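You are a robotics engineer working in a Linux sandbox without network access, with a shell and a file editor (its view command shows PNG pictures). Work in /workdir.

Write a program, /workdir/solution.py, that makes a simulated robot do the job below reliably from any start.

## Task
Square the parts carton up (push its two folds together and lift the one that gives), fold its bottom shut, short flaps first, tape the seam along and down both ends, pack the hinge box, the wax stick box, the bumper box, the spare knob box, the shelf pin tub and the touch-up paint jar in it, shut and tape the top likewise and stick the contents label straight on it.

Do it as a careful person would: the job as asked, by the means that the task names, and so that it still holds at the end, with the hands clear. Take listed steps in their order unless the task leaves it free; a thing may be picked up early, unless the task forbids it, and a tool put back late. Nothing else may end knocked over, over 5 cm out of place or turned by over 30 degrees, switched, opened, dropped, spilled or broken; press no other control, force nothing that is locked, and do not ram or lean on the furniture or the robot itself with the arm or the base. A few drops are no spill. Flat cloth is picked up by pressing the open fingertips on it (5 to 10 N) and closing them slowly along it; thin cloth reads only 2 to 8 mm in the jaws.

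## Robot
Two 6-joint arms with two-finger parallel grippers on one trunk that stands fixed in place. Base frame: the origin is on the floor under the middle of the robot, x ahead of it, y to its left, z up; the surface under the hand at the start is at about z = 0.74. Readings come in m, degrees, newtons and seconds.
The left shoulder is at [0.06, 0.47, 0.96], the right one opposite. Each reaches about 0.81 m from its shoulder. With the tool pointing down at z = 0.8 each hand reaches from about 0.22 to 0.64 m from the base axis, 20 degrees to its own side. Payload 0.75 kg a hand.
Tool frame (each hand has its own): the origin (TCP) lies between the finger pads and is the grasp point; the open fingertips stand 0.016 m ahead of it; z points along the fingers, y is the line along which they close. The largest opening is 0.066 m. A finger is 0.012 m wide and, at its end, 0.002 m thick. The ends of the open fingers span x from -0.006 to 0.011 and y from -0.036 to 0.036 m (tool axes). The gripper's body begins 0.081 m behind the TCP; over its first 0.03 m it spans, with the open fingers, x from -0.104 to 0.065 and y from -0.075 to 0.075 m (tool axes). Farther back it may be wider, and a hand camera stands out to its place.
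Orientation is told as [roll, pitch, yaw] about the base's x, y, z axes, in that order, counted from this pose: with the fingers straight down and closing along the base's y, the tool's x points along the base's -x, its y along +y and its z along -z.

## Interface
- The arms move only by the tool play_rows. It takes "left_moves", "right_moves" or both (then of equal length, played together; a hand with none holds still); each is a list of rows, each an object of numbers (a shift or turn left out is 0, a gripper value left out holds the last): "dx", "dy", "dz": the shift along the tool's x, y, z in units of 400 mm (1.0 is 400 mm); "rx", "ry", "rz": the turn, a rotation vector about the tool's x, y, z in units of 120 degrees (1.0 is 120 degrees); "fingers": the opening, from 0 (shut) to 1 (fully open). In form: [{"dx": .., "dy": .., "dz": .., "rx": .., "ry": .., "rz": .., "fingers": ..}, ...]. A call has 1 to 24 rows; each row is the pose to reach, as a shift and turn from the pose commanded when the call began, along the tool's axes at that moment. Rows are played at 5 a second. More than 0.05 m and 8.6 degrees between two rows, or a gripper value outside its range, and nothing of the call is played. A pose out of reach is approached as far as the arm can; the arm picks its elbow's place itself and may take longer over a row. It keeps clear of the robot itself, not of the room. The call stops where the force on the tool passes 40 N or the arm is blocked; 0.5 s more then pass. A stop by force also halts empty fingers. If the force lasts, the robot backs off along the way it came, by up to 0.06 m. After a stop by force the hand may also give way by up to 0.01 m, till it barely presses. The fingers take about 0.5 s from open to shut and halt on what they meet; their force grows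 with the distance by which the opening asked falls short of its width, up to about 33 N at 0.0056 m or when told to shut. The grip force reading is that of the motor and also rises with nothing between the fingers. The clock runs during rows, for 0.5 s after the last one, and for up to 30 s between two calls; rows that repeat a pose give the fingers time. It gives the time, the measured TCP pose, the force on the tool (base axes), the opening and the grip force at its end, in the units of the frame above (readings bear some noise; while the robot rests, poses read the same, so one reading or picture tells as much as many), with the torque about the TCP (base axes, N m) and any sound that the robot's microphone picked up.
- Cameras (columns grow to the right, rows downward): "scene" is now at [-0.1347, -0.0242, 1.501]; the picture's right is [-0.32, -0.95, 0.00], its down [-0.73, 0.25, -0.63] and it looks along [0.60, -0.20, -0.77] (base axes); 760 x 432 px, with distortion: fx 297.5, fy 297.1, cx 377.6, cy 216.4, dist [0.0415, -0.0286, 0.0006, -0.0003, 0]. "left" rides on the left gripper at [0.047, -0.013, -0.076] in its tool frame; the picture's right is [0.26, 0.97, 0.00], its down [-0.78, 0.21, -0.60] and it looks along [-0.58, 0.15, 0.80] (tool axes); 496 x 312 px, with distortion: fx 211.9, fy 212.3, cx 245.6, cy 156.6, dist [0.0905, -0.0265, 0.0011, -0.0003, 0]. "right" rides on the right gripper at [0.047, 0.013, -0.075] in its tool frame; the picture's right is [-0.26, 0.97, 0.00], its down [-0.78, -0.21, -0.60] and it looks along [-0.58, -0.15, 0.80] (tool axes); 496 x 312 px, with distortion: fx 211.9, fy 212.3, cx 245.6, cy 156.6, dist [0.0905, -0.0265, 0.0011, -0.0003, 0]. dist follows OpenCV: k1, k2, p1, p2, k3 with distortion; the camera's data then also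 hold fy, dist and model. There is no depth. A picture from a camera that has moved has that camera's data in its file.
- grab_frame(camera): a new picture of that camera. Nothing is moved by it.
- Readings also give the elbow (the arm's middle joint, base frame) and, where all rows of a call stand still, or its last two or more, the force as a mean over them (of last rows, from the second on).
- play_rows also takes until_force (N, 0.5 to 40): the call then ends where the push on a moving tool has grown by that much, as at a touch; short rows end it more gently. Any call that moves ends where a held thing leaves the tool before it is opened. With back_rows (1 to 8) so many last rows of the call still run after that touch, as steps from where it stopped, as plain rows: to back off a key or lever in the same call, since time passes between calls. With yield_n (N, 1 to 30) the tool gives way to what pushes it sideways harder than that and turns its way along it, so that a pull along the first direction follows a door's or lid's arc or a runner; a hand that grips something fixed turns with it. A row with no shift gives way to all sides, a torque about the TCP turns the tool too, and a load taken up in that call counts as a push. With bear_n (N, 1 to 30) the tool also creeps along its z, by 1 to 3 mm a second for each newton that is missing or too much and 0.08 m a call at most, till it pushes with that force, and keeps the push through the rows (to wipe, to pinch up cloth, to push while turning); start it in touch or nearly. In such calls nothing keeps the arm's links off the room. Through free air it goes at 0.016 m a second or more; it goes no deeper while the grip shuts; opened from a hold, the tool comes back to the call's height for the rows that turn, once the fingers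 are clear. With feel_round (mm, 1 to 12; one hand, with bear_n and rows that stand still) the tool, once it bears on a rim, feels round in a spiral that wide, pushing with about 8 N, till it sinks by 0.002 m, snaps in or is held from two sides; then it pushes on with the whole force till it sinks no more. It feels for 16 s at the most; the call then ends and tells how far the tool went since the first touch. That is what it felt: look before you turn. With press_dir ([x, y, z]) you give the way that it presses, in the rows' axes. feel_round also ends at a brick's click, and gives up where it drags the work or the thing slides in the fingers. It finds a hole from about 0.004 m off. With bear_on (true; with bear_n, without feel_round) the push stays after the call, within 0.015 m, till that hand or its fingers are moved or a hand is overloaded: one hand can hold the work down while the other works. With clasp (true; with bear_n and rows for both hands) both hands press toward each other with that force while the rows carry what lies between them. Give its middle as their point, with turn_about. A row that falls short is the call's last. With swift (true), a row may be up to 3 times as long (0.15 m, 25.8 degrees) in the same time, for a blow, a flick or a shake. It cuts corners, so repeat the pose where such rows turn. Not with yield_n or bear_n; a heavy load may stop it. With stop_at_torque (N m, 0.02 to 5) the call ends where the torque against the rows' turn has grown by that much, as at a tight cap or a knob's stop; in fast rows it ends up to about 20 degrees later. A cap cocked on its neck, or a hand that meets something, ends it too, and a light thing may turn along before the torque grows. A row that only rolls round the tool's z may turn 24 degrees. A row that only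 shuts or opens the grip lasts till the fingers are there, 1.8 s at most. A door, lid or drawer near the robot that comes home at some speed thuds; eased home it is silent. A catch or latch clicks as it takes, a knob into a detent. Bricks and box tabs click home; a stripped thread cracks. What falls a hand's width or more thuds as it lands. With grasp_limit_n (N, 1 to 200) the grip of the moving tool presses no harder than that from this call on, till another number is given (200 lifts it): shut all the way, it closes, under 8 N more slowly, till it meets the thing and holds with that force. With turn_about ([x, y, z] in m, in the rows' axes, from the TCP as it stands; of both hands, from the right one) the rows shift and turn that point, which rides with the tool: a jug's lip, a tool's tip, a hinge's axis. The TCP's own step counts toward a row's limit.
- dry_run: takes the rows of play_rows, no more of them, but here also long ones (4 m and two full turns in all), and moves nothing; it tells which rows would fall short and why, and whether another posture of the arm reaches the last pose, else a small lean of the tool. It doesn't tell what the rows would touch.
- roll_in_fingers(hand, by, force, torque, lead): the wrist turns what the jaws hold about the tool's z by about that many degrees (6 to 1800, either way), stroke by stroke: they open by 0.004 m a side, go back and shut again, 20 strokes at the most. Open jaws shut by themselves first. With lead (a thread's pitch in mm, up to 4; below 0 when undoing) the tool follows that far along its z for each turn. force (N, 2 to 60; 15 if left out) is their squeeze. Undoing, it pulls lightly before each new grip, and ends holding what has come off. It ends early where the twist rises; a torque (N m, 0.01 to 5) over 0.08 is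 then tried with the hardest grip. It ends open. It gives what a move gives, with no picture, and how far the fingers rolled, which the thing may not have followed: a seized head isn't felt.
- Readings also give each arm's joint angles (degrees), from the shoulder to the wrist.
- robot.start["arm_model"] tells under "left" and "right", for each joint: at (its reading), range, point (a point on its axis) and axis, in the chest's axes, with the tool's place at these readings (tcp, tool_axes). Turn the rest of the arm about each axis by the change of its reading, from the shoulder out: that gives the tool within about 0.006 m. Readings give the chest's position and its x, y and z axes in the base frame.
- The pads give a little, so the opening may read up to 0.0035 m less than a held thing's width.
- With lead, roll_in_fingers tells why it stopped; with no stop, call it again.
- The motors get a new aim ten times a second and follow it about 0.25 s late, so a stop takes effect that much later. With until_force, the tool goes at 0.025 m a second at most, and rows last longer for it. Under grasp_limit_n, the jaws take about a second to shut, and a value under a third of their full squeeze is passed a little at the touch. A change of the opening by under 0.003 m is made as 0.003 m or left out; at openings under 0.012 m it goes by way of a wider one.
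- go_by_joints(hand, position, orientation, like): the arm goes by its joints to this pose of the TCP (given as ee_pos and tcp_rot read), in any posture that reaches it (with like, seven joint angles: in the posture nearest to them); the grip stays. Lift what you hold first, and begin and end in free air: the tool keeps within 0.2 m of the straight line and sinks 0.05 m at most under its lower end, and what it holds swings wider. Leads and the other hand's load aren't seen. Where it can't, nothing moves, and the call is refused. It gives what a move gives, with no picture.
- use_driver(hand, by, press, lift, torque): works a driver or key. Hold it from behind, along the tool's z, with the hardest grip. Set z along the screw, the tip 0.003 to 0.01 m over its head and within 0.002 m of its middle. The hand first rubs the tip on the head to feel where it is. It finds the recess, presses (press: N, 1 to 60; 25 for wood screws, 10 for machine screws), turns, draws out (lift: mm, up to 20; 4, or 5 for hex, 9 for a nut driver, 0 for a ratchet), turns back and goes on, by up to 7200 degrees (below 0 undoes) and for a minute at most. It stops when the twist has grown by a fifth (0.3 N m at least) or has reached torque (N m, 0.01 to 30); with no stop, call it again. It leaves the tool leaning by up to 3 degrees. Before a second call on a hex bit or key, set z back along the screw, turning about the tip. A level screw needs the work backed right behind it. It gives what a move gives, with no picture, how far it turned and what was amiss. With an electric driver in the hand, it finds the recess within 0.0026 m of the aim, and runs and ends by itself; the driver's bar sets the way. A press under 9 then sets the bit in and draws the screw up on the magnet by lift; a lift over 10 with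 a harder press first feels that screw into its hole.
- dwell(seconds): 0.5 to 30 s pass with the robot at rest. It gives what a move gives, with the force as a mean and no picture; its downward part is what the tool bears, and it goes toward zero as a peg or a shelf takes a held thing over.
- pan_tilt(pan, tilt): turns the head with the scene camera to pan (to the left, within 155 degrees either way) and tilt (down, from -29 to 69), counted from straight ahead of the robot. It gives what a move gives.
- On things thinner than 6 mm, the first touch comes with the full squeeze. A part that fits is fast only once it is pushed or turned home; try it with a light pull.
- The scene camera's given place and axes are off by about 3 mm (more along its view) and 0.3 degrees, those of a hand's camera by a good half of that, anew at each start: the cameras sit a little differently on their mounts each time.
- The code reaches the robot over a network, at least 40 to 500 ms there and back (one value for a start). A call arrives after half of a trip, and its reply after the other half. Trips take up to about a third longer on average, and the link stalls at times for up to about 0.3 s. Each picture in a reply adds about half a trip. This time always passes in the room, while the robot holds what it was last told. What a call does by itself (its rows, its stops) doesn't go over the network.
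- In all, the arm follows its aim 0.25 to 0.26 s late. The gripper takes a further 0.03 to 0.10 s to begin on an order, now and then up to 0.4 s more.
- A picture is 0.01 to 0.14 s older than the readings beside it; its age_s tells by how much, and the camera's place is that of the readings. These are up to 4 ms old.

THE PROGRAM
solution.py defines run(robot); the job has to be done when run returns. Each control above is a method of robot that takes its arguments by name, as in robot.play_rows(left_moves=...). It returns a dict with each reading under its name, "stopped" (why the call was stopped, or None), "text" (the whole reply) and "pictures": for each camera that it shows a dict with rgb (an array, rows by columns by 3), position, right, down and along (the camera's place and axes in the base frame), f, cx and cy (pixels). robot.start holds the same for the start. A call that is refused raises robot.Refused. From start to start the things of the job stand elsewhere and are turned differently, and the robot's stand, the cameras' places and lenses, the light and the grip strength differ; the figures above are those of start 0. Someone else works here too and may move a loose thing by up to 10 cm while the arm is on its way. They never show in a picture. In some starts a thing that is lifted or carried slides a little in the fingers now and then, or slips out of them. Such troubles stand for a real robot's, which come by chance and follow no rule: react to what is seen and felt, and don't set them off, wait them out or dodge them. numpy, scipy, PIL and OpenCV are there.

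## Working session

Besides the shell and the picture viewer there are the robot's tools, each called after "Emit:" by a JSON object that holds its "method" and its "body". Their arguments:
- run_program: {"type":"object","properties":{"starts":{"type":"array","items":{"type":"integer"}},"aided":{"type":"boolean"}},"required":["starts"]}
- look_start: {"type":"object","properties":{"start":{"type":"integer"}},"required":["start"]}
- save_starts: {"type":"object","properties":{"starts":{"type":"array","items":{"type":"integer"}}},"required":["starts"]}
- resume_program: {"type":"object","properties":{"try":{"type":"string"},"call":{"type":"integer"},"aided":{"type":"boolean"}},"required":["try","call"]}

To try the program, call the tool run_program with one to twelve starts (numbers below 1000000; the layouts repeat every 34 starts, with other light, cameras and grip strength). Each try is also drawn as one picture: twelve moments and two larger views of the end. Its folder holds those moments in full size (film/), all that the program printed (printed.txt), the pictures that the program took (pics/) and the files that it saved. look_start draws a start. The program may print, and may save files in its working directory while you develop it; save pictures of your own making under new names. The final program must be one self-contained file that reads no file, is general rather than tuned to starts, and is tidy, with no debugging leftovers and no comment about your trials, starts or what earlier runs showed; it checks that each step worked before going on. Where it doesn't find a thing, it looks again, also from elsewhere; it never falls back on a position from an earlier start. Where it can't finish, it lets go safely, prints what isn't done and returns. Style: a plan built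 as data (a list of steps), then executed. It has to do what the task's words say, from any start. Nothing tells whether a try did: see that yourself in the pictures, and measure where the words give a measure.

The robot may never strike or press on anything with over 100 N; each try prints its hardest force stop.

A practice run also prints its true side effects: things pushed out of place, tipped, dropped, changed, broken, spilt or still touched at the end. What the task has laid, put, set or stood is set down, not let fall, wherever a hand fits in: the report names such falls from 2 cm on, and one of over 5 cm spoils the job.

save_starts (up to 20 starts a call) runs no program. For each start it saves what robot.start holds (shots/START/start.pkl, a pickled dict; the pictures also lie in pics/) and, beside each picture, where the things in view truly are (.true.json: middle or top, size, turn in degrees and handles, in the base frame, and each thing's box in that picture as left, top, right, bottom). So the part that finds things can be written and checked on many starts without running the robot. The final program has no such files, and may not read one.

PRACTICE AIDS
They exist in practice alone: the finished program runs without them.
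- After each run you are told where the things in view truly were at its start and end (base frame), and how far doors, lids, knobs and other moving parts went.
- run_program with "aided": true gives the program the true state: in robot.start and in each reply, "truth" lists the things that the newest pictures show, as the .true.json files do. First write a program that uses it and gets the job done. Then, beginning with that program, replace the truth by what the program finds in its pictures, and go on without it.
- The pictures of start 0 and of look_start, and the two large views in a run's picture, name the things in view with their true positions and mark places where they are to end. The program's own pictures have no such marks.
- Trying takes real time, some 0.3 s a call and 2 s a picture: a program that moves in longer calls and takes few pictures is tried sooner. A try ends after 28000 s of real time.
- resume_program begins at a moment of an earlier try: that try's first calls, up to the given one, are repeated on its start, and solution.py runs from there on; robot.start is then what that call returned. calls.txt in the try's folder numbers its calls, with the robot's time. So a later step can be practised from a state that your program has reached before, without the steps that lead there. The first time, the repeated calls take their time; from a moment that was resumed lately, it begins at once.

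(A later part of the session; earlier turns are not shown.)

```bash
cd /workdir && cat src/plan.py src/things.py src/ways.py
```

```text
# ---------------------------------------------------------------- the plan

class Job(Labeller):
    def empty_hands(self):
        """Stop pressing, and put down what the hands hold."""
        for hand in HANDS:
            if self.arm[hand].push.any():
                self.lift_off(hand)
        if "gun" not in self.things and self.held[R] is not None:
            self.return_gun()
        for hand, (item, grip) in self.carried.items():
            if item.name not in self.things and item.name not in self.packed and self.held[hand] is not None:
                self.set_down(hand, item, grip)

    def look_round(self):
        """Find the loose items again."""
        loose = [name for name in self.items if name not in self.packed]
        for name in loose:
            self.note_item(self.items[name])
        if loose:
            self.note_items(self.scene(10), loose)
        if self.gun_home and self.held[R] is None:
            self.see_fallen_gun()

    def look_for_carton(self, before):
        """Find the carton again, as it is thought to be or as it was before."""
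        if before is not None:
            view = self.scene()
            fits = [fit for guess in (before, self.carton) for fit in (fit_carton(guess, [view]), find_carton(guess, view))]
            carton, share = max(fits, key=lambda fit: fit[1])
            check(self, "carton", carton, share)  # DEV
            self.note_carton(carton if share > 0.8 else before)

    def attempt(self, action, *arguments):
        try:
            action(self, *arguments)
        except (Trouble, self.robot.Refused) as trouble:
            print("Trouble:", trouble)
            return False
        return True

    def carry_out(self, step):
        """Do a step; after any trouble, clear the hands, look again and start it anew."""
        before = self.carton
        for _ in range(step.tries):
            if all(self.attempt(*action) for action in step.actions):
                return True
            for action in ((Job.empty_hands,), (Job.rest,), (Job.look_round,), (Job.look_for_carton, before)):
                self.attempt(*action)
        return False


Step = namedtuple("Step", "what actions tries vital", defaults=(4, True))


def closing(end, stance):
    place = Job.bring_to_closing_place, stance
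    return [Step(f"fold the {end} shut, short flaps first", [place, (Job.fold, "short"), (Job.fold, "long")]),
            Step(f"tape the {end}", [place, (Job.tape,), (Job.check_tape,)], 5),
            Step("put the tape gun back", [(Job.restore_gun,)], 2, vital=False)]


PLAN = [
    Step("calibrate the arms and cameras", [(Job.calibrate,)], 2),
    Step("find the things", [(Job.survey,)]),
    *(Step("set the items aside", [(Job.clear_one,)], 5) for _ in ITEMS),
    Step("square the carton up", [(Job.slide_flat,), (Job.square,), (Job.check_square,)], 5),
    Step("stand the carton bottom up", [(Job.bring_to_closing_place, ON_FLAPS)]),
    *closing("bottom", ON_FLAPS),
    Step("turn the carton over", [(Job.bring_to_packing_place,)]),
    *(Step(f"pack the {name}", [(Job.bring_to_packing_place,), (Job.pack, name)], 5) for name in BERTHS),
    *closing("top", UPRIGHT),
    Step("lay the label on", [(Job.take_label,), (Job.lay_label,)]),
    Step("press the label on, straight", [(Job.press_label,)], 2),
]


def run(robot):
    MOUNT.update(NOMINAL)
    job = Job(robot)
    left = []
    for step in PLAN:
        if any(missed.vital for missed in left) or not job.carry_out(step):
            left.append(step)
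    job.attempt(Job.rest)
    print("Not done: " + "; ".join(dict.fromkeys(step.what for step in left)) if left else "The carton is packed, taped and labelled.")


# ---------------------------------------------------------------- the other things of the job

HINGES, WAX, BUMPERS, KNOB, TUB, JAR = ("hinge box", "wax stick box", "bumper box", "spare knob box", "shelf pin tub",
                                        "touch-up paint jar")
ITEMS = {HINGES: ("blue", (0.078, 0.044, 0.040)), WAX: ("orange", (0.075, 0.032, 0.022)), BUMPERS: ("yellow", (0.062, 0.040, 0.020)),
         KNOB: ("green", (0.046, 0.042, 0.040)), TUB: ("grey", (0.041, 0.041, 0.034)), JAR: ("dark", (0.041, 0.041, 0.042))}


class Item:
    """A thing to pack: the middle of its underside and the direction of its length."""

    def __init__(self, name, foot, yaw, size=None):
        self.name, self.foot, self.yaw = name, np.array(foot, float), yaw
        self.tint, self.round = ITEMS[name][0], name in (TUB, JAR)
        self.size = vec(*ITEMS[name][1]) if size is None else size

    def blocks(self):
        middle = self.foot + self.size[2] / 2 * Z
        if self.round:
            return [block(middle, self.size * [0.92, 0.38, 1], rot(Z, a)) for a in (0, 45, 90, 135)]
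        return [block(middle, self.size, rot(Z, self.yaw))]

    def points(self):
        if self.round:
            return np.vstack([ring(self.foot, 0.019), ring(self.foot + self.size[2] * Z, 0.0205)])
        return corners(self.blocks()[0])

    def symmetries(self):
        turns = range(0, 360, 20) if self.round else range(0, 360, 90 if self.name == KNOB else 180)
        return [Item(self.name, self.foot, wrap(self.yaw + turn), self.size[[1, 0, 2]] if turn % 180 == 90 else self.size) for turn in turns]

    def fingers(self, spare):
        return min(1.0, (self.size[1] + spare) / FULL_OPENING)

    def grip(self, tilt, along=0.0):
        """Tool pose in the item's frame, closing across it and leaning back along it by tilt."""
        return vec(along, 0, max(0.0195, self.size[2] - 0.015)), rot(Y, -tilt) @ DOWN

    def balls(self, grip):
        r = min(self.size[1:]) / 2
        reach = self.size / 2 - r
        centres = np.array([vec(x, y, self.size[2] / 2) for x in (-reach[0], 0, reach[0]) for y in (-reach[1], reach[1])])
        return np.column_stack([(centres - grip[0]) @ grip[1], np.full(len(centres), 1.15 * r)])


Berth = namedtuple("Berth", "first last across level tilts offset")
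BERTHS = {WAX: Berth(-0.066, -0.079, 0.004, 0.007, (-12, -6), 0.0225), BUMPERS: Berth(0.072, 0.086, -0.008, 0.007, (36, 42), -0.016),
          HINGES: Berth(0.002, 0.002, -0.042, 0.006, (8, 14, 20), 0), JAR: Berth(-0.022, -0.022, 0.042, 0.005, (4, 11, 17), 0),
          TUB: Berth(0.044, 0.028, 0.042, 0.006, (20, 26), 0), KNOB: Berth(0.002, 0.002, -0.042, 0.046, (8, 14, 21), 0)}


def packing_grips(item):
    return [item.grip(tilt, BERTHS[item.name].offset) for tilt in BERTHS[item.name].tilts]


def square_grips(item):
    return [item.grip(tilt) for tilt in (0, 15, -15, 28, -28, 40, 50)]


def slanting_grips(item):
    """Grips for the edge of an arm's reach: the item rights itself between the fingers."""
    return [(p + abs(side) * 0.0002 * Z, rot(Z, turn) @ rot(X, side) @ axes)
            for p, axes in map(item.grip, (20, 35, 48, 60)) for turn in (-30, -15, 0, 15, 30) for side in (-14, 0, 14)]


def placed(grip, origin, axes):
    """The tool pose for a grip on a thing whose frame has this origin and these axes."""
    return origin + axes @ grip[0], axes @ grip[1]


def raised(pose, by):
    return pose[0] + by * Z, pose[1]


LABEL, LABEL_LEVEL, LABEL_ACROSS = vec(0.114, 0.076), TABLE + 0.075, 0.044
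PINCH = vec(-0.047, 0.013, 0)


class Feeder:
    """The label feeder, given by the middle of its label and the direction from the label's free edge inward."""

    def __init__(self, middle, yaw, level):
        self.middle, self.yaw, self.axes = vec(*middle[:2], level), yaw, rot(Z, yaw)

    def blocks(self):
        return [block(self.middle + self.axes @ vec(0.026, 0, -0.0375), (0.12, 0.12, 0.075), self.axes)]

    def label_blocks(self):
        return [block(self.middle, (*LABEL, 0.002), self.axes)]


ROLLER, HUB, RIM, GUN_LEVEL = vec(0.2355, -0.0348, 0), vec(0.128, 0.0286, 0.024), vec(0.128, 0.0795, -0.029), TABLE + 0.029
GUN_RED = np.vstack([ring(HUB, 0.0353)] + [corners(block((0.0075, 0, 0), (0.1245, *size))) for size in ((0.018, 0.027), (0.011, 0.034))])
GUN_ROLL = np.vstack([ring(HUB * [1, 1, side], 0.0525) for side in (1, -1)])
GUN_HULL = np.vstack([GUN_ROLL * [1, 1, 0.029 / 0.024], GUN_RED[18:], corners(block(ROLLER, (0.025, 0.025, 0.05)))])
GUN_GRIP = (vec(0.056, 0, 0.003), aim(0, 90, 180))
GUN_BALLS = np.array([(x, 0, 0, 0.018) for x in np.linspace(-0.05, 0.08, 6)]
                     + [(*(HUB * [1, 1, 0] + 0.025 * heading(a)), 0.03) for a in range(0, 360, 60)]
                     + [(0.2376, -0.0348, z, 0.0125) for z in (-0.016, 0, 0.016)] + [(0.2, -0.02, 0, 0.02)])


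def in_tool(balls, grip):
    return np.column_stack([(balls[:, :3] - grip[0]) @ grip[1], balls[:, 3]])


GUN_HELD = in_tool(GUN_BALLS, GUN_GRIP)


class Gun:
    """The tape gun on the bench: the middle of its handle, the direction from there toward the roller, and its roll about that.

    It belongs on its side, at roll 0; after a fall it may stand on either rim or lie on its other side."""

    def __init__(self, handle, yaw, roll=0):
        self.yaw, self.roll = yaw, roll
        self.axes = rot(Z, yaw) @ rot(Y, -np.interp(roll, [-110, -90, -70, 70, 90, 110], [0, 21, 0, 0, 7, 0])) @ rot(X, roll)
        self.handle = vec(*handle[:2], TABLE - (GUN_HULL @ self.axes[2]).min())

    def at(self, points):
        return self.handle + points @ self.axes.T

    def blocks(self):
        return [block(self.handle + self.axes @ centre, size, self.axes)
                for centre, size in ((vec(0.01, 0, 0), (0.14, 0.02, 0.036)), (vec(0.165, 0.017, 0), (0.17, 0.125, 0.058)))]


# ---------------------------------------------------------------- the hands' ways, given the things' places

L, R = HANDS


def joined(*ways):
    """Ways for both hands, one after the other."""
    return {hand: sum((way[hand] for way in ways), []) for hand in HANDS}


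def press_way(flat, goal, force=10):
    """The right hand's open fingertips press on the flat carton and drag it; it follows a turn only while it slides."""
    strokes = 1 + 2 * int(abs(goal.yaw - flat.yaw) / 9 + 0.6)
    way = []
    for k in range(strokes + 1):
        share = k / strokes
        at = Flat(flat.middle + (goal.middle - flat.middle) * share - 0.04 * Y * (k % 2 == 1 and k < strokes), flat.yaw + (goal.yaw - flat.yaw) * share)
        way.append((*tip(at.at(-0.015, 0, 0.011), aim(at.yaw + 180, 84)), -force * Z))
    return [raised(way[0], 0.07), raised(way[0], 0.012)] + way + [raised(way[-1], 0.004), raised(way[-1], 0.07)]


def squaring_ways(flat):
    """The left hand's way as a stop at the left fold; the right one's in parts: push, lift, bend over, let back."""
    def stop(along, up, press=0.0):
        return (*tip(flat.at(-0.205, 0.01) + along * u + up * Z, aim(flat.yaw + 15, 48, -90)), -press * Z)

    def poke(angle, push, up=0.0, press=0.0):
        """One fingertip is at the right fold and stays hooked behind it; as that rises, the other one comes down on the upper wall."""
        axes = aim(flat.yaw + 180, np.interp(angle, [40, 75], [45, 80]), np.interp(angle, [40, 85], [28, 45]))
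        edge = flat.at(0.035, 0.01, 0.004) + WIDTH * (np.cos(np.radians(angle)) * u + np.sin(np.radians(angle)) * Z)
        push += np.interp(angle, [95, 135], [0, -0.006])
        up += np.interp(angle, [60, 85], [0, -0.005])
        other = axes[:, 1] * np.sign(axes[:, 1] @ (Z - u))
        return (*tip(edge - push * u + up * Z + 0.004 * axes[:, 0] + 0.034 * other, axes), -press * Z)

    u, first = flat.along, flat.angle
    left = [stop(-0.015, 0.04), stop(-0.014, -0.001, 4), stop(0.006, -0.001, 4), stop(-0.04, 0.02), stop(-0.15, 0.2)]
    rising = [(8, 0.012), (14, 0.012), (20, 0.008)] + [(angle, 0.004) for angle in range(30, 71, 10)] + [(78, 0.002, 0, 3)]
    right = [[poke(first, -0.015, 0.04), poke(first, -0.014, -0.003), poke(first, 0.012 if first < 10 else 0.002, -0.003)],
             [poke(*point) for point in rising if point[0] > first + 3] + [poke(85, 0.001, 0, 10)],
             [poke(angle, 0, 0, np.interp(angle, [100, 130], [10, 6])) for angle in range(95, 136, 10)],
             [poke(angle, 0, up) for angle, up in ((128, 0), (118, 0.002), (108, 0.006), (100, 0.02), (100, 0.055))]]
    return left, right


def lying_tube(flat, angle=85):
    return Carton(flat.at(WIDTH / 2 * (np.cos(np.radians(angle)) - 1)), flat.yaw, LYING, shear=90 - angle)


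def flattened(tube):
    return Flat(tube.centre + WIDTH / 2 * (1 - np.sin(np.radians(tube.shear))) * tube.along, tube.yaw, 90 - tube.shear)


Carry = namedtuple("Carry", "roll turn up top force")
CARRIES = {(LYING, ON_FLAPS): Carry(90, -90, 0, 0.94, 12), (ON_FLAPS, ON_FLAPS): Carry(0, 0, 0, 0.91, 12),
           (ON_FLAPS, UPRIGHT): Carry(-35, 180, -0.025, 0.94, 12), (UPRIGHT, UPRIGHT): Carry(180, 0, 0.025, 0.85, 15)}


def carry_stages(K, goal):
    """Where the clasped point goes, as (point, azimuth, roll): from the carton's place, through the air, to the goal."""
    carry = CARRIES[K.stance, goal.stance]
    start = K.centre + carry.up * K.up
    end = goal.centre + carry.up * np.cos(np.radians(carry.turn)) * Z
    over = [(vec(*(start + (end - start) * k)[:2], carry.top), K.yaw + (goal.yaw - K.yaw) * k, carry.roll + carry.turn * k)
            for k in np.linspace(0, 1, 13)]
    return [(start, *over[0][1:])] + over + [(end, *over[-1][1:])]


def carried_surface(K, stages):
    """Points of the carton all along its way."""
    start, _, first = stages[0]
    own = K.surface() - start
    return np.vstack([p + own @ (rot(Z, az - K.yaw) @ rot(K.along, roll - first)).T for p, az, roll in stages])


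def beside(stage):
    return clasp(stage[0] + 0.02 * Z, *stage[1:], 0.035)


def carry_ways(stages):
    return joined(beside(stages[0]), *(clasp(*stage) for stage in stages), beside(stages[-1]))


def clasp(point, az, roll, gap=0.0, force=0.0, skew=0.0):
    """Both hands on the carton's end walls: the left one is a pivot, the right one's two fingertips turn it."""
    u = heading(az)
    up, lean = rot(u, roll) @ Z, np.radians(6 * np.cos(np.radians(roll)))
    z = rot(Z, skew) @ (-np.cos(lean) * u - np.sin(lean) * up)
    left, right = aim(az, 7), frame(z, np.cross(z, up))
    reach = (LENGTH / 2 + BOARD + 0.001 + gap) * u
    return {L: [(*tip(point - reach + 0.006 * left[:, 0], left), force * u)],
            R: [(*tip(point + reach - 0.002 * right[:, 0], right), -force * u)]}


def flap_ways(K, kind, first, last, effort=1.0):
    """Both hands' shut fingertips push a pair of flaps from one angle to another, against each other."""
    az, ways = K.yaw, {}
    if kind == "short":
        hands = {L: (-1, aim(az - K.shear, 60)), R: (1, aim(az - K.shear + 180, 60))}
        radii, moments, shift = [0.068, 0.05], [0, 0.3, 0.35, 0.12], 0.0
    else:
        hands = {L: (1, aim(az - 28, 42, 90)), R: (-1, aim(az + 91, 55, 180))}
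        radii, moments, shift = [0.066, 0.066], [0, 0.4, 0.45, 0.3], -0.055
    for hand, (side, axes) in hands.items():
        hinge, inward = K.hinge(kind, side)
        ways[hand] = []
        for angle in np.linspace(first, last, int(abs(last - first) / 12) + 2):
            radius, moment = np.interp(angle, [60, 110], radii), np.interp(angle, [-3, 15, 45, 90], moments)
            point = on_flap(hinge + shift * K.along, inward, angle, radius, 0.006)
            ways[hand].append((*tip(point, axes), on_flap(0, inward, angle, 0, -effort * moment / radius)))
    return ways


def hold_way(K):
    """The left hand's open fingertips press one long flap each."""
    axes = aim(K.yaw, 50)
    return [(*tip(K.at(-0.07, 0, up), axes), -force * Z) for up, force in ((0.085, 0), (0.05, 0), (0.03, 3), (0.004, 14))]


def side_hold_way(K):
    """The left hand holds the carton down beside the seam."""
    axes = aim(K.yaw - 45, 27, -90)
    return [(*tip(K.at(-0.068, across, up), axes), -force * Z) for across, up, force in ((0.08, 0.04, 0), (0.06, 0.015, 0), (0.06, 0.004, 12))]


def gun_pose(K, grip, along, up, lean, twist=0.0, push=(0, 0)):
    """The tool pose that puts the roller over the seam; the gun leans forward by lean and pushes along and down."""
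    c, s = np.cos(np.radians(lean)), np.sin(np.radians(lean))
    x, y = s * K.along - c * Z, c * K.along + s * Z
    axes = rot(K.along, -twist) @ np.column_stack([x, y, np.cross(x, y)])
    return (*placed(grip, K.at(along, 0, up) - axes @ ROLLER, axes), push[0] * K.along - push[1] * Z)


def tape_ways(K, grip):
    """The roller's way in parts: to the far wall, up it, along the first of the seam, along the rest, down the near wall, away."""
    low = K.stance == UPRIGHT
    tail, start, end, twist = (0.043, -60, 66, 14) if low else (0.06, -66, 70, 0)
    parts = ([(0.17, -tail + 0.04, start), (0.16, -tail + 0.01, start), (0.14, -tail, start)],
             [(0.133, -tail, start, 0, (-6, 0)), (0.133, -0.008, start, 0, (-6, 0)), (0.145, 0.02, -40), (0.108, 0.025, 0)],
             [(0.108, 0.012, 0, 0, (0, 6)), (0.03, 0.012, 5, 0, (0, 6))],
             [(-0.108, 0.012, 10, 0, (0, 6)), (-0.115, 0.025, 25), (-0.15, 0.015, 56, twist / 3), (-0.148, -0.014, end, twist / 2)],
             [(-0.134, -0.007, end, twist / 2, (5, 0)), (-0.134, -tail - 0.003, end, twist, (5, 0))],
             [(-0.147, -tail, end - 10, twist), (-0.153, -0.03, 42, twist / 2), (-0.157, -0.005, 30), (-0.16, 0.03, 20), (-0.16, 0.07, 10)])
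    return [[gun_pose(K, grip, *point) for point in part] for part in parts]


def gun_way(gun, grip, tilt):
    """Down to the handle; the tool is tilted sideways a little, which keeps the wrist off its limit."""
    p, axes = gun.handle + gun.axes @ grip[0], gun.axes @ rot(X, -tilt) @ grip[1]
    return [(p - back * axes[:, 2], axes) for back in (0.09, 0.04, 0)]


def raising_way(gun, grip, tilt):
    """Held out level, the gun would sink between the fingers: it is rolled up on its rim, and only then lifted."""
    rim = gun.handle + gun.axes @ RIM
    way = [(*placed(grip, rim - axes @ RIM, axes), -2.5 * Z) for axes in (gun.axes @ rot(X, -angle) for angle in np.linspace(tilt, 75, 14))]
    return way + [raised(way[-1], 0.06)]


def righting_way(gun, goal, axes):
    """The hand takes the handle from above, carries the gun low to the goal's place and yaw, and rolls it as far as the goal."""
    grip = GUN_GRIP[0] * X + 0.003 * gun.axes[2], gun.axes.T @ axes
    guns = [Gun(gun.handle + (goal.handle - gun.handle) * k, gun.yaw + (goal.yaw - gun.yaw) * k, gun.roll) for k in np.linspace(0, 1, 13)]
    start = gun.roll if gun.roll * goal.roll >= 0 else -gun.roll
    guns += [Gun(goal.handle, goal.yaw, roll) for roll in np.linspace(start, goal.roll, 8)[1:]]
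    first, *_, last = poses = [placed(grip, each.handle, each.axes) for each in guns]
    return ([(first[0] - back * axes[:, 2], axes) for back in (0.09, 0.04, 0)], [raised(pose, 0.008) for pose in poses] + [last],
            [(last[0] - back * last[1][:, 2], last[1]) for back in (0.045, 0.08)], guns)


def berth_pose(K, item, grip, along, up, inset=0.0):
    """The item leans toward the carton's middle, so that the gripper fits between the flaps, and stands on its inner edge."""
    berth = BERTHS[item.name]
    half = np.copysign(item.size[1] / 2, berth.across)
    axes = rot(K.along, 460 * berth.across) @ rot(Z, K.yaw)
    edge = vec(*K.at(along, berth.across * (1 - inset) - half)[:2], TABLE + berth.level + up)
    return placed(grip, edge + half * axes[:, 1], axes)


def packing_way(K, item, grip, inset=0.25):
    """Over the carton, in between the flaps (nearer to the middle by inset), down, along to the berth, down onto it."""
    berth = BERTHS[item.name]
    entry = berth_pose(K, item, grip, berth.first, max(0.014, 0.055 - berth.level), inset)
    return [(vec(*entry[0][:2], 0.985), entry[1]), entry] + [
        berth_pose(K, item, grip, along, up) for along, up in ((berth.first, 0.009), (berth.last, 0.008), (berth.last, -0.001))]


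def pinch_axes(yaw, turn):
    return aim(yaw + turn, 14, -90)


def pinching_way(feeder, turn):
    """The left hand takes the label by its free corner and peels it off."""
    p, axes = tip(feeder.middle + feeder.axes @ PINCH - 0.001 * Z, pinch_axes(feeder.yaw, turn))
    return [(p - back * axes[:, 2], axes) for back in (0.075, 0.04, 0)] + [
        (p + feeder.axes @ by, axes) for by in (vec(-0.01, 0, 0.02), vec(-0.03, 0, 0.06), vec(-0.04, 0.02, 0.13))]


def laying_way(K, turn):
    """The label's far end hangs down and touches first; then the rest is laid on, and the fingers draw back."""
    axes = aim(K.yaw + turn, 8, -90)
    way = [tip(K.at(PINCH[0] + 0.016 * min(1, up / 0.05) ** 2, PINCH[1] + LABEL_ACROSS, up + 0.002), axes)
           for up in (0.1, 0.07, 0.05, 0.04, 0.03, 0.02, 0.008)]
    return way + [(way[-1][0] - back * axes[:, 2] + up * Z, axes) for back, up in ((0.035, 0), (0.085, 0.04))]


def dab_way(K, along):
    """The right hand's open fingertips press the label on."""
    axes = aim(K.yaw + 180, 55)
    return [(*tip(K.at(along, LABEL_ACROSS, up), axes), -force * Z) for up, force in ((0.04, 0), (0.008, 0), (0.002, 10))]
```

```bash
cd /workdir && cat src/dev.py src/dev2.py && cat build.py && cat src/finding.py
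```

```text
import builtins, pickle, os, json, glob, time, warnings
warnings.simplefilter('ignore')
np.set_printoptions(precision=4, suppress=True, linewidth=170)
_log = open('log.txt', 'w')
def print(*a, **k): builtins.print(*a, **k, file=_log, flush=True)
TRUTH = {}
_call = Rig.call
def _dev_call(self, name, **kw):
    self.n = getattr(self, 'n', 0) + 1
    try: r = _call(self, name, **kw)
    except self.robot.Refused as e:
        print('   >> REFUSED', self.n, name, str(e)[:200], np.round(kw.get('like', [])), np.degrees(self.arm[kw.get('hand', 'left')].angles).round()); raise
    self.fresh = {t['name'].replace('parts carton ', ''): t for t in r.get('truth', []) or []}
    TRUTH.update(self.fresh)
    if 'left_ee_pos' in r:
        odd = [l for l in r["text"].split("\n") if not l.startswith(("time_s", "left_", "right_", "chest", "head", "left joints", "right joints", "truth", "stops so far"))]
        if odd: print("   >>", self.n, [o[:150] for o in odd])
    return r
Rig.call = _dev_call
def carton(g, tag=''):
    T = g.fresh; s = f'#{g.n} {tag} '
    if 'parts carton' in T: t = T['parts carton']; s += f"C{t['centre']} y{t['yaw']:.0f} t{t['tilt']} "
    for n, t in sorted(T.items(), key=lambda a: a[0].split()[1:]):
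        if 'now' in t and (abs(t['now']) > 2.5 or 'wall' in n) and not (n == 'back wall' and 'left wall' in T): s += ''.join(w[0] for w in n.split()[:2]) + f"={t['now']:.0f} "
    print(s)
def show(g, h, tag=''):
    a = g.arm[h]
    print(f"#{g.n} {tag} {h[0]} p{a.pose[0].round(3)} e{((a.pose[0] - a.target[0]) * 1000).round(0)} dq{np.degrees(a.q - a.goal).round(1)} F{a.force.round(0)} o{a.opening}")
def start_id(robot):
    return int(os.getcwd().split('start')[-1].split('_')[0]) if 'start' in os.getcwd() else int(os.environ.get('START', 0))
def flat_frame():
    """A = middle of left fold on the table, u = along walls to the right fold, a = toward the top flaps"""
    f = TRUTH['front bottom flap']; u = -unit(f['axis']); a = unit(np.cross(Z, u))
    m = np.array(f['pivot']) + 0.051 * a; m[2] = TABLE
    return m - 0.12 * u, u, a
def watch(g, n=8, dt=0.5):
    for k in range(n): g.call('dwell', seconds=dt); carton(g, f"t={g.reply['time_s']:.1f}")
def keepview(g, cam, name):
    v = g.look(cam); pickle.dump(v.__dict__, open(f'view_{name}.pkl', 'wb')); return v
def box_truth(g, say=True):
    """centre, u (left->right wall), a (bottom->top), m (front->back wall) from whatever is in view"""
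    T = g.fresh; th = np.radians(next((T[n]['now'] if n != 'back wall' else 180 - T[n]['now'] for n in ('left wall', 'right wall', 'back wall') if n in T), 90))
    e = 0.1725 * vec(np.cos(th), 0, np.sin(th)); P, Q = [], []
    mid = {'front': -e / 2, 'back': e / 2, 'left': vec(-0.1225, 0, 0), 'right': vec(0.1225, 0, 0)}
    for n, t in T.items():
        w = n.split()
        if n == 'parts carton': P.append(mid['front']); Q.append(t['centre'])
        elif w[-1] == 'wall': P.append(mid[w[0]]); Q.append(t['centre'])
        elif w[-1] == 'flap': P.append(mid[w[0]] + vec(0, (0.051 if w[0] in ('front', 'back') else 0.047) * (1 if w[1] == 'top' else -1), 0)); Q.append(t['pivot'])
    if len(P) < 3 and say: return
    P, Q = np.array(P), np.array(Q); r, res = Rotation.align_vectors(Q - Q.mean(0), P - P.mean(0)); R = r.as_matrix()
    c = Q.mean(0) - R @ P.mean(0)
    if say: print(f'   box c{c.round(3)} u{R[:,0].round(2)} a{R[:,1].round(2)} th{np.degrees(th):.0f} n{len(P)} res{res*1000:.1f}')
    return c, R[:, 0], R[:, 1], R[:, 2], np.degrees(th)
_follow = Rig.follow
def _dev_follow(self, paths, *a, **k):
    n = len(next(iter(paths.values()))); gap = 1
    for i in range(n):
        B = [self.balls(h, paths[h][i] if h in paths else None) for h in HANDS]; gap = min(gap, gap_between(*B))
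        B = [self.balls(h, paths[h][i] if h in paths else None, as_read=True) for h in HANDS]
        gap = min(gap, gap_between(*B) + .008, *[gap_to(b, stacked(ROBOT_BLOCKS[:1])) + .004 for b in B])
    m = min(joint_margin(q) for p in paths.values() for q in p)
    if gap < 0.012 or m < 4:
        s = f'   !! call {self.n + 1} gap {gap * 1000:.0f} margin {m:.0f}'; print(s)
        if self.reply['time_s'] < 0: builtins.print(s)
    return _follow(self, paths, *a, **k)
Rig.follow = _dev_follow
def true_grip(g, grip):
    """tool pose in the gun frame, from truth"""
    t = g.fresh.get('red tape gun')
    if not t: return grip
    p, T = g.pose(R); G = T @ grip[1].T; d = G.T @ (np.array(t['centre']) - t['handles'][0])
    G = G @ rot(Y, -np.degrees(np.arctan2(d[2], d[0])))
    o = (np.array(t['handles'][0]) + t['centre'] - G @ vec(.0934, .017, 0)) / 2
    new = G.T @ (p - o), G.T @ T; new[0][1] = 0
    print('   true  ', new[0].round(4), turn_of(new[1] @ GUN_GRIP[1].T).round(1)); return new
def gun_true(g, K, grip):
    """roller (along, across, up) in the carton frame and lean, from truth"""
    t = g.fresh.get('red tape gun')
    if not t: return 'no truth'
    p, T = g.pose(R); G = T @ grip[1].T; d = unit(np.array(t['centre']) - t['handles'][0]); d0 = G @ unit(vec(.0934, .017, 0))
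    G = Rotation.align_vectors([d], [d0])[0].as_matrix() @ G
    r = np.array(t['centre']) + G @ (ROLLER - [.0934, .017, 0]) - K.at(0, 0)
    return f"r({r @ K.along * 1000:.0f},{r @ K.across * 1000:.0f},{r[2] * 1000:.0f}) lean {np.degrees(np.arctan2(G[:, 0] @ K.along, -G[2, 0])):.0f} e{((p - g.target(R)[0]) @ np.column_stack([K.along, K.across, Z]) * 1000).round(0)} F{(g.arm[R].force @ np.column_stack([K.along, K.across, Z])).round(0)} o{g.arm[R].opening}"
def top_picture(g, K, name='top.png'):
    v = g.look('scene'); xs = np.arange(-.16, .16, .0005); cs = np.arange(-.1, .1, .0005)
    P = K.at(0, 0) + xs[None, :, None] * K.along + cs[::-1, None, None] * K.across + .002 * Z
    im = v.sample(v.rgb, v.project(P)).copy(); cv2.imwrite(name, im[..., ::-1])
_picture = Rig.picture
def _dev_picture(self, camera):
    v = _picture(self, camera)
    if self.reply['time_s'] >= 0:
        os.makedirs('views', exist_ok=True)
        B = [arm_balls(h, a.q, a.opening) for h, a in self.arm.items()]
        pickle.dump(dict(view=v.__dict__, balls=[np.concatenate(p) for p in zip(*B)], truth=dict(self.fresh), pose={h: a.pose for h, a in self.arm.items()}, camera=camera), open(f'views/{self.n:04d}{camera[0]}.pkl', 'wb'))
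    return v
Rig.picture = _dev_picture
def check(g, name, thing, *scores):
    T = g.fresh; e = ''
    if isinstance(thing, Item) and name in T: t = T[name]; e = f"{((thing.foot - t['centre'])[:2] * 1000).round()} {0 if thing.round else wrap(thing.yaw - t['yaw'], 180):.0f}" + (f" TILT {t['tilt']}" if t['tilt'] > 5 else '')
    elif name == 'label' and 'contents label' in T: t = T['contents label']; e = f"{((thing.middle - t['centre'])[:2] * 1000).round()} {thing.yaw - t['yaw'] - 90:.0f}"
    elif name == 'tape gun' and 'red tape gun' in T: t = T['red tape gun']; e = f"{((thing.handle - t['handles'][0])[:2] * 1000).round()} {thing.yaw - t['yaw']:.0f}"
    elif name == 'flat carton':
        e = f'at {thing.middle[:2].round(3)} {thing.yaw:.1f}'
        if 'left wall' in T: e += f" err {((thing.at(-.12) - T['left wall']['centre'])[:2] * 1000).round()}"
    elif name == 'carton':
        e = f'at {thing.centre[:2].round(3)} {thing.yaw:.1f} sh {thing.shear:.0f} fl {np.round(thing.flaps)}'
        try:
            c, u, a, m, th = box_truth(g, False); sh = (90 - th) * np.sign(np.cross(thing.up, u) @ m)
            e += f" err {((thing.centre - c) * 1000).round()} {thing.yaw - azimuth(u):.1f} sh {thing.shear - sh:.1f} true" + ''.join(f" {T[n]['now']:.0f}" for n in sorted(T, key=lambda n: (n.split()[0] in ('front', 'back'), n)) if n.endswith(('top' if thing.stance == UPRIGHT else 'bottom') + ' flap'))
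        except Exception: pass
    print(f'#{g.n} see {name} {e}', np.round(scores, 2))
SKIP = ('robot', 'arm', 'reply', 'rng', 'fresh', 'placed_for')
def keep(g, tag=''):
    if g.reply['time_s'] < 0: return
    st = dict(job={k: v for k, v in g.__dict__.items() if k not in SKIP}, arms={h: {k: v for k, v in a.__dict__.items() if k in ('sent', 'goal', 'trim', 'load', 'push', 'point', 'offset')} for h, a in g.arm.items()},
              reply={k: v for k, v in g.reply.items() if k != 'pictures'}, truth=dict(TRUTH), placed_for=getattr(g.placed_for, '__name__', None))
    dump(st, f"/workdir/cache/k{start_id(None)}_{g.reply['time_s']:.1f}.pkl"); print('KEEP', tag, 'time', g.reply['time_s'], 'n', g.n)
    open('/workdir/cache/index.txt', 'a').write(f"{os.path.basename(os.getcwd())} start {start_id(None)} time {g.reply['time_s']:.1f} n {g.n} {tag}\n")
class _P(pickle.Pickler):
    def reducer_override(s, o):
        if type(o).__name__ in ('Item', 'Feeder', 'Gun', 'Flat', 'Carton', 'Clutter', 'Tube') and not isinstance(o, type): return dict, ({'__class': type(o).__name__, **o.__dict__},)
        return NotImplemented
def dump(o, f): _P(open(f, 'wb')).dump(o)
def revive(o):
    if isinstance(o, dict):
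        d = {k: revive(v) for k, v in o.items()}
        if '__class' in d: c = globals()[d.pop('__class')]; x = c.__new__(c); x.__dict__.update(d); return x
        return d
    return type(o)(revive(v) for v in o) if type(o) in (list, tuple) else o
def job(robot):
    g = Job(robot); g.n = 0; g.fresh = {t['name'].replace('parts carton ', ''): t for t in robot.start.get('truth', [])}; TRUTH.update(g.fresh)
    t = getattr(robot, '__dict__', {}).get('kept_time', robot.start['time_s'])
    if t > 0:
        fs = sorted((round(abs(float(f.split('_')[-1][:-4]) - t) * 2), -os.path.getmtime(f), f) for f in glob.glob(f"/workdir/cache/k{start_id(None)}_*.pkl"))
        assert fs and fs[0][0] <= 1, ('no kept state', t)
        st = revive(pickle.load(open(fs[0][2], 'rb'))); g.__dict__.update(st['job']); TRUTH.update({**st['truth'], **g.fresh}); MOUNT.update(g.fit['mount'])
        for h, a in g.arm.items(): a.__dict__.update(st['arms'][h])
        g.placed_for = getattr(g, st.get('placed_for') or 'x', None)
    if hasattr(g, 'clutter') and not hasattr(g.clutter, 'bare_to'): g.clutter.bare_to = g.mark[1] + .517
    if robot.start['time_s'] < 0:
        globals().update(find_flat=lambda *a: (g.flat, 1), fit_flat=lambda f, v: (f, 1), fit_carton=lambda c, *a, **k: (c, 1), find_gun=lambda *a: (g.gun, 1), find_fallen_gun=lambda *a: (g.gun, 1), fit_gun=lambda f, v: (f, 1),
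                         find_label=lambda *a: (g.feeder if len(a) < 4 else Feeder(a[1], a[4], a[3]), 1), fit_hanging_label=lambda *a: (0, 1), share_inside=lambda *a: 1, fit_label=lambda f, v: (f, 1), find_item=lambda n, *a, **k: (g.items[n], 1), tape_contrast=lambda *a: 1, show=lambda *a: 0, box_truth=lambda *a: 0, fit_grip=lambda p, e, grip, *a: (grip, 1), carton=lambda *a: 0)
        _grip = Rig.grip; Sealer.lag = lambda *a: 0
        def fake(self, hand, opening, rows=4, **o):
            _grip(self, hand, opening, rows); w = opening * .066 if opening else (min([(np.linalg.norm(i.foot - self.pose(hand)[0]), i.size[1]) for i in self.items.values()] + [(.07, .022 if hand == R else .001)])[1]); self.robot.r[hand + '_opening'] = self.arm[hand].opening = w; return w
        Rig.grip = fake
    return g
def hush(g):
    g.call('pan_tilt', pan=150, tilt=-29); g.call('grab_frame', camera='scene'); g.head = None
def step(g, f, *a, tries=3):
    for k in range(tries):
        try: print(f'== {f.__name__} {a} t={g.reply["time_s"]:.0f}'); return f(*a)
        except Trouble as e:
            print('TROUBLE', repr(e))
            if k == tries - 1: raise
            g.rest(); g.note_items(g.scene(10), [n for n in g.items if n not in g.packed])
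def label_true(g, K):
    t = g.fresh.get('contents label')
    if not t: print(g.n, 'label unseen'); return
    c = np.array(t['centre']) - K.at(0, 0)
    print(f"#{g.n} label u{c@K.along*1000:.0f} a{c@K.across*1000:.0f} z{c[2]*1000:.0f} yaw{wrap(t['yaw']+90-K.yaw):.0f} tilt{t['tilt']}", ((np.array(t['foot_top_z']) - K.at(0, 0)[2]) * 1000).round())
def in_carton(g, name):
    t = g.fresh.get(name); K = g.carton
    if not t: print('   unseen', name); return
    c = np.array(t['centre']) - K.at(0, 0); b = BERTHS[name]
    print(f"   IN {name} du{(c@K.along-b.last)*1000:.0f} da{(c@K.across-b.across)*1000:.0f} yaw{wrap(t['yaw']-K.yaw,180):.0f} tilt{t['tilt']}", ((np.array(t['foot_top_z']) - TABLE) * 1000).round())
def true_item_grip(g, item, grip):
    t = g.fresh.get(item.name)
    if not t: return
    p, T = g.pose(L); G = T @ grip[1].T
    print('   true   ', ((G.T @ (p - t['centre']) + item.size[2] / 2 * Z - grip[0]) * 1000).round(), 'tilt', t['tilt'], 'planned', np.degrees(np.arccos(G[2, 2])).round())
def devrun(robot, last=99, first=None):
    g = job(robot); t0 = time.time()
    try:
        for number, s in list(enumerate(PLAN))[getattr(g, 'done', 0) if first is None else first:last]:
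            print(f'== {number} {s.what} t={g.reply["time_s"]:.0f} real {time.time() - t0:.0f}')
            if not g.carry_out(s):
                print('FAILED', number); builtins.print('FAILED', s.what)
                if s.vital: break
            g.done = number + 1; keep(g, f'{number} {s.what}')
        g.attempt(Job.rest)
        if g.carton is not None: g.scene(); top_picture(g, g.carton)
    finally: hush(g)
    return g
Flat.angle = 2.0
Gun.roll = 0
"""src/*.py -> final.py, without the development lines"""
import ast,re
FILES='core cam world calib vision carton things finding ways skills plan'.split()
DEBUG={'show','carton','box_truth','check','in_carton','label_true','true_grip','gun_true'}
HEAD='''"""Square a carton up, shut and tape its bottom, pack six items in it, shut and tape its top, and label it.

The arms and cameras are first calibrated on the taped rectangle of the bench. Each thing is then found by fitting its
shape to the pictures. PLAN, at the end, lists the steps; each one looks before it acts and checks what it has done.
Lengths are in metres, angles in degrees (those of joints in radians), forces in newtons.
"""
'''
def is_debug(st,text):
    if not (isinstance(st,ast.Expr) and isinstance(st.value,ast.Call)): return False
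    f=st.value.func
    if isinstance(f,ast.Name): return f.id in DEBUG or f.id=='print' and not text.startswith(('print("','print(f"'))
    return text in ('self.look(R)','self.look(L)')
def strip(src):
    lines=[l for l in src.split('\n') if not l.endswith('# DEV')]; src='\n'.join(lines); cuts=[]
    for st in ast.walk(ast.parse(src)):
        if isinstance(st,ast.stmt) and st.lineno==st.end_lineno and is_debug(st,lines[st.lineno-1][st.col_offset:st.end_col_offset]): cuts.append((st.lineno-1,st.col_offset,st.end_col_offset))
    for n,a,b in sorted(cuts,reverse=True):
        l=lines[n]; assert l[a-2:a]=='; ',l; lines[n]=l[:a-2]+l[b:]
    return '\n'.join(lines)
out=HEAD+''.join(strip(open(f'/workdir/src/{f}.py').read()) for f in FILES)
out=re.sub(r'\n{4,}','\n\n\n',out); ast.parse(out); open('/workdir/final.py','w').write(out)
for n,l in enumerate(out.split('\n')):
    if re.search(r'; (?![^"]*")',l) and '#' not in l or len(l)>150: print('look',n+1,l[:170])
print(out.count('\n'),'lines',len(out),'bytes')


# ---------------------------------------------------------------- finding the things

def fit_item(item, views, reaches=(0.012, 0.006, 0.003), blocks=()):
    """The item moved to where the pictures show it, and how well it fits there."""
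    def moved(x):
        return Item(item.name, vec(x[0], x[1], item.foot[2]), x[2], item.size)

    x, share = fit_shape(lambda x: moved(x).points(), lambda view, points: [(item.tint, outline(view, points))],
                         [*item.foot[:2], item.yaw], vec(0.02, 0.02, 0.01 if item.round else 30), views, reaches, lambda x: blocks)
    return moved(x), share


def filling(item, view):
    """How much of the item's outline the picture fills with its colours."""
    inner = in_and_around(view, item.points())[0].reshape(-1, 2)
    inner = inner[view.shows(inner, 1)]
    if len(inner) < 20:
        return 0.0
    own, grey = (view.sample(view.tint(tint), inner) for tint in (item.tint, "grey"))
    return own.mean() if item.round else min(1.0, own.mean() / 0.3) * np.maximum(own, grey).mean()


def likeness(item, view):
    """How well the picture agrees with the item standing there, from 0 to about 1. All have a white label on top."""
    around = view.sample(view.tint(item.tint), in_and_around(view, item.points())[1]).mean()
    label, rim = (view.sample(view.light, view.project(ring(item.foot + item.size[2] * Z, r))) for r in (0.007, 0.0175))
    top = np.clip(0.3 + 3 * np.sort(label)[-5], 0, 1)
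    if not item.round:
        return (filling(item, view) - around) * (0.5 + 0.5 * top)
    top *= np.clip(0.5 + (4 if item.name == TUB else -4) * (rim.mean() - 0.05), 0, 1)
    return (filling(item, view) - 0.6 * around) * (0.2 + 0.8 * top)


def find_item(name, view, low, high, blocks):
    """The likeliest place of an item between two corners of the bench, clear of the blocks, and how sure that is."""
    sample = Item(name, np.zeros(3), 0)
    xs, ys = grid(low, high, 0.003)
    own, white = (view.top_view(view.tint(tint), xs, ys, TABLE + sample.size[2]) for tint in (sample.tint, "white"))
    label, rim, around = (ring(0, size[0] / 2) if sample.round else border(size)
                          for size in (0.35 * sample.size[:2], sample.size[:2] - 0.006, sample.size[:2] + 0.018))
    yaws = range(0, 1 if sample.round else 180, 12)
    scores = np.array([contrast(own, 0.003, rim, around, yaw) + 0.5 * contrast(white, 0.003, label, around if name == TUB else rim, yaw)
                       for yaw in yaws])

    def is_free(item):
        return distances(item.blocks()[0][0][None], stacked(blocks))[0] > 0.012 and view.sees(item.points(), blocks).mean() > 0.2

    options = [(0.0, sample)]
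    guesses = [Item(name, vec(xs[i], ys[j], TABLE), yaws[scores[:, i, j].argmax()]) for i, j in peaks(scores.max(0), 40, 5)]
    for guess in sorted(filter(is_free, guesses), key=lambda guess: -likeness(guess, view))[:5]:
        for step in (0.006, 0.004):
            guess = max((Item(name, guess.foot + vec(dx, dy, 0), guess.yaw + turn) for turn in (0, -6, 6)[:len(yaws)]
                         for dx in (0, -step, step) for dy in (0, -step, step)), key=lambda item: likeness(item, view))
        if likeness(guess, view) > max(0.2, 0.8 * options[-1][0]):
            fitted, share = fit_item(guess, [view], blocks=blocks)
            if is_free(fitted):
                options = sorted(options + [(share * likeness(fitted, view), fitted)], key=lambda option: option[0])
    return options[-1][::-1]


def level_shape(points):
    """The function that places points by x, y and yaw."""
    return lambda x: vec(x[0], x[1], 0) + points @ about_z(np.radians(x[2])).T


LEVEL_SPREAD = vec(0.02, 0.02, 10)


def find_label(view, low, high, level=LABEL_LEVEL, yaw=0.0):
    xs, ys = grid(low, high, 0.003)
    x, score = match(view.top_view(view.tint("white"), xs, ys, level), xs, ys, border(LABEL - 0.01), border(LABEL + 0.016),
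                     yaw + np.arange(-44, 45, 4))
    return Feeder(x, x[2], level), score


def fit_label(feeder, views):
    def sheet(x):
        """A bright label looks a little larger than it is."""
        return level_shape(border(LABEL + x[3], 1) + feeder.middle[2] * Z)(x)

    x, share = fit_shape(sheet, lambda view, points: [("white", outline(view, points))], [*feeder.middle[:2], feeder.yaw, 0.002],
                         vec(*LEVEL_SPREAD, 0.001), views, (0.008, 0.004, 0.002))
    return Feeder(x, x[2], feeder.middle[2]), share


def fit_hanging_label(pinch, axes, view):
    """How far the label has pivoted from these axes between the fingertips at pinch, and how well it fits. It droops and twists."""
    def sheet(x):
        thirds = [LABEL[0] / 3 * rot(Y, slope) @ X for slope in x[5:]]
        spine = np.cumsum([-LABEL[0] / 2 * X] + thirds, 0)
        points = np.vstack([spine + LABEL[1] / 2 * Y, spine[::-1] - LABEL[1] / 2 * Y]) - PINCH
        return pinch + x[:3] + points @ (axes @ rot(Z, x[3] - 4) @ rot(X, x[4] + 13)).T

    edges, spread = [("white", [(k, (k + 1) % 8) for k in range(8)])], vec(0.005, 0.005, 0.003, 10, 8, 5, 5, 5)
    x, share = max((fit_shape(sheet, lambda view, points: edges, [0, 0, 0, pivot, 0, 7, 25, 31], spread, [view], (0.012, 0.006, 0.003))
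                    for pivot in (0, -12, 12, -25, 25)), key=lambda fit: fit[1])
    return x[3], share


def find_card(view, mark):
    """The instruction card that stands behind the marked place, as a block that begins at its lower edge."""
    xs, ys = grid(mark + vec(0.17, -0.3, 0), mark + vec(0.4, 0.45, 0), 0.004)
    edge = np.linspace(-0.2 * Y, 0.2 * Y, 40)
    x, score = match(view.top_view(view.tint("white"), xs, ys, TABLE), xs, ys, np.vstack([edge + 0.006 * X, edge + 0.014 * X]),
                     np.vstack([edge - 0.008 * X, edge - 0.02 * X, 1.2 * edge[[0, 1, 2, -3, -2, -1]] + 0.006 * X]), range(-27, 28, 3))
    if score < 0.25:
        return block(mark + vec(0.28, 0.05, 0.13), (0.2, 0.56, 0.26))
    return block(vec(*x[:2], TABLE + 0.13) + 0.1 * heading(x[2]), (0.2, 0.44, 0.26), rot(Z, x[2]))


def find_gun(view, low, high):
    xs, ys = grid(low, high, 0.003)
    plus = np.vstack([ring(HUB, 0.025), border((0.11, 0.006), 5) + 0.005 * X])
    minus = np.vstack([ring(HUB, 0.048), border((0.15, 0.075), 5)])
    x, score = match(view.top_view(view.tint("red"), xs, ys, GUN_LEVEL + 0.02), xs, ys, plus, minus, range(-60, 61, 4))
    return Gun(x, x[2]), score


def gun_edges(view, points):
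    return [("red", outline(view, points[:18]) + outline(view, points[18:], 18))]


def fallen_gun_edges(view, points):
    return [("orange", outline(view, points[:36])), ("red", outline(view, points[36:], 36))]


def fit_gun(gun, views):
    points, edges = (np.vstack([GUN_ROLL, GUN_RED[18:]]), fallen_gun_edges) if gun.roll else (GUN_RED, gun_edges)
    x, share = fit_shape(lambda x: Gun(x, x[2], gun.roll).at(points), edges, [*gun.handle[:2], gun.yaw], LEVEL_SPREAD, views,
                         (0.014, 0.007, 0.003))
    return Gun(x, wrap(x[2]), gun.roll), share


def find_fallen_gun(view, low, high):
    """The gun in any of the ways in which it can rest, found by its handle."""
    xs, ys = grid(low, high, 0.003)
    bar = np.linspace(-0.05 * X, 0.05 * X, 12)
    x, score = match(view.top_view(view.tint("red"), xs, ys, GUN_LEVEL + 0.005), xs, ys, bar,
                     np.vstack([bar + 0.035 * Y, bar - 0.035 * Y]), range(0, 180, 6))
    fits = [fit_gun(Gun(x + shift * heading(yaw), yaw, roll), [view])
            for roll, yaw, shift in product((0, -90, 90, 180), (x[2], x[2] - 180), (-0.025, -0.005, 0.015))]
    print('  fallen', round(score, 2), [(gun.roll, round(gun.yaw), round(share, 2)) for gun, share in sorted(fits, key=lambda fit: -fit[1])[:6]])  # DEV
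    return max(fits, key=lambda fit: fit[1] + (fit[0].roll == 0 and fit[1] > 0.85))[0], score


def fit_grip(points, edges, grip, pose, views, reaches):
    """A grip as the pictures show it: the thing may have slid and pivoted between the fingers of a hand at this pose."""
    def changed(x):
        return grip[0] + vec(x[0], 0, x[1]), rot(Y, x[2]) @ grip[1]

    def shape(x):
        p, axes = changed(x)
        return pose[0] + (points - p) @ axes @ pose[1].T

    fits = []
    for slides, pivots in (((0,), (0, -12, 12, -26, 26)), ((-0.022, -0.045), range(-54, 55, 18))):
        fits += [fit_shape(shape, edges, [slide, 0.0002 * abs(pivot), pivot], vec(0.01, 0.01, 15), views, reaches)
                 for slide, pivot in product(slides, pivots)]
        if max(share for _, share in fits) > 0.5:
            break
    x, share = max(fits, key=lambda fit: fit[1])
    return changed(x), share


def pivot_between(a, b):
    return float(np.linalg.norm(turn_of(a[1] @ b[1].T)))


def find_flat(view, low, high):
    xs, ys = grid(low, high, 0.002)
    light = view.top_view(view.light, xs, ys, TABLE + 0.011)
    dark = np.clip((cv2.GaussianBlur(light, (0, 0), 4) - light) / 0.1, -0.3, 1) * view.top_view(view.tint("wood"), xs, ys, TABLE + 0.011)
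    lines = np.vstack([np.linspace(a, b, 30) for a, b in FLAT_LINES.reshape(-1, 2, 3)])
    beside = np.vstack([lines + 0.011 * heading(a) for a in (45, 135, 225, 315)])
    x, score = match(cv2.GaussianBlur(dark, (0, 0), 1), xs, ys, lines, beside, np.arange(-135, -44, 1.5))
    return Flat(x, x[2]), score


def fit_flat(flat, views):
    pairs = [(k, k + 1) for k in range(0, len(FLAT_LINES), 2)]
    x, share = fit_shape(level_shape(FLAT_LINES), lambda view, points: [("line", pairs)], [*flat.middle[:2], flat.yaw],
                         LEVEL_SPREAD, views, (0.008, 0.004, 0.002))
    return Flat(x, x[2]), share


def fit_carton(carton, views, reaches=(0.016, 0.008, 0.004)):
    def moved(x):
        return Carton(x, x[2], carton.stance, x[3:5], x[5])

    spread = vec(0.02, 0.02, 10, 6, 10, 1 if carton.stance == UPRIGHT else 10)
    x, share = fit_shape(lambda x: moved(x).points(), lambda view, points: [("any", carton.edges())],
                         [*carton.centre[:2], carton.yaw, *carton.flaps, carton.shear], spread, views, reaches, lambda x: moved(x).blocks())
    return moved(x), share


def find_carton(carton, view):
    """The carton at the place near its last one where the picture has most of its edges."""
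    slopes = np.dstack([cv2.Sobel(cv2.GaussianBlur(view.light, (0, 0), 1.5), -1, *way) for way in ((1, 0), (0, 1))])
    xs, ys = grid((-0.13, -0.13), (0.135, 0.135), 0.006)
    shifts, guesses = np.array([vec(x, y, 0) for x in xs for y in ys]), []
    for turn in range(-24, 25, 4):
        guess = Carton(carton.centre, carton.yaw + turn, carton.stance, carton.flaps, carton.shear)
        weights, _, normals = edge_points(view, guess.points(), guess.edges(), guess.blocks(), 7)
        if len(weights):
            across = (view.sample(slopes, view.project(shifts[:, None] + weights @ guess.points())) * normals).sum(2)
            score = np.tanh(np.abs(across) / 0.35).mean(1).reshape(len(xs), len(ys))
            guesses += [(score[i, j], xs[i], ys[j], guess.yaw) for i, j in peaks(score, 3, 5)]
    fits = [fit_carton(Carton(carton.centre + vec(x, y, 0), yaw, carton.stance, carton.flaps, carton.shear), [view], (0.01, 0.006, 0.004))
            for _, x, y, yaw in sorted(guesses)[-6:]]
    return max(fits + [(carton, 0.0)], key=lambda fit: fit[1])


def tape_contrast(view, K, along, up):
    """How much more orange the carton is in its middle than at its sides; not a number where that is hidden."""
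    points = np.array([K.at(along, across, up) for across in np.linspace(-0.07, 0.07, 29)])
    orange = view.sample(view.red - view.blue, view.project(points))
    return float(np.median(orange[11:18]) - np.median(np.r_[orange[:5], orange[-5:]])) if view.sees(points[11:18]).all() else np.nan


class Clutter:
    """A map of the bench: how far each place is from anything that lies there, and how far to the left its front is bare."""

    def __init__(self, views, mark):
        self.xs, self.ys = grid((0.15, -0.35), (0.75, 0.85), 0.003)
        x, y = np.meshgrid(self.xs, self.ys, indexing="ij")
        points, bare = np.stack([x, y, np.full_like(x, TABLE + 0.003)], -1), np.zeros(x.shape, bool)
        taken = x < mark[0] - 0.19
        for view in views:
            seen = view.sees(points.reshape(-1, 3)).reshape(x.shape)
            odd = np.max([view.tint(name) for name in ("blue", "green", "yellow", "red", "grey")] + [view.tint("orange") - 0.25], 0)
            odd = view.sample(odd, view.project(points)) > 0.3
            odd &= y > mark[1] + 0.25
            taken, bare = taken | seen & odd, bare | seen & ~odd
        self.free = ndimage.distance_transform_edt(bare & ~taken) * 0.003
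        front = (taken & (np.abs(x - mark[0] + 0.08) < 0.06) & (y > mark[1] + 0.48)).sum(0) > 5
        self.bare_to = self.ys[front].min(initial=self.ys[-1])

    def room(self, points):
        at = (np.asarray(points)[:, :2] - [self.xs[0], self.ys[0]]) / 0.003
        return float(ndimage.map_coordinates(self.free, at.T, order=1).min())


def share_inside(item, K, view):
    """How well the item fits a picture of the open carton's inside: in its berth, or else anywhere on the floor."""
    berth = BERTHS[item.name]
    floor = np.array([K.at(along, across, -0.095) for along in np.arange(-0.1, 0.11, 0.02) for across in np.arange(-0.06, 0.07, 0.02)])
    view.balance(floor)
    guesses = [Item(item.name, place, K.yaw + turn, item.size) for place in floor for turn in range(0, 1 if item.round else 180, 45)]
    guesses.sort(key=lambda guess: -filling(guess, view))
    best = 0.0
    for guess in [Item(item.name, (*K.at(berth.last, berth.across)[:2], TABLE + berth.level), K.yaw, item.size)] + guesses[:30]:
        best = max(best, fit_item(guess, [view], blocks=K.blocks())[1])
        if best > 0.7:
            break
    return best
```

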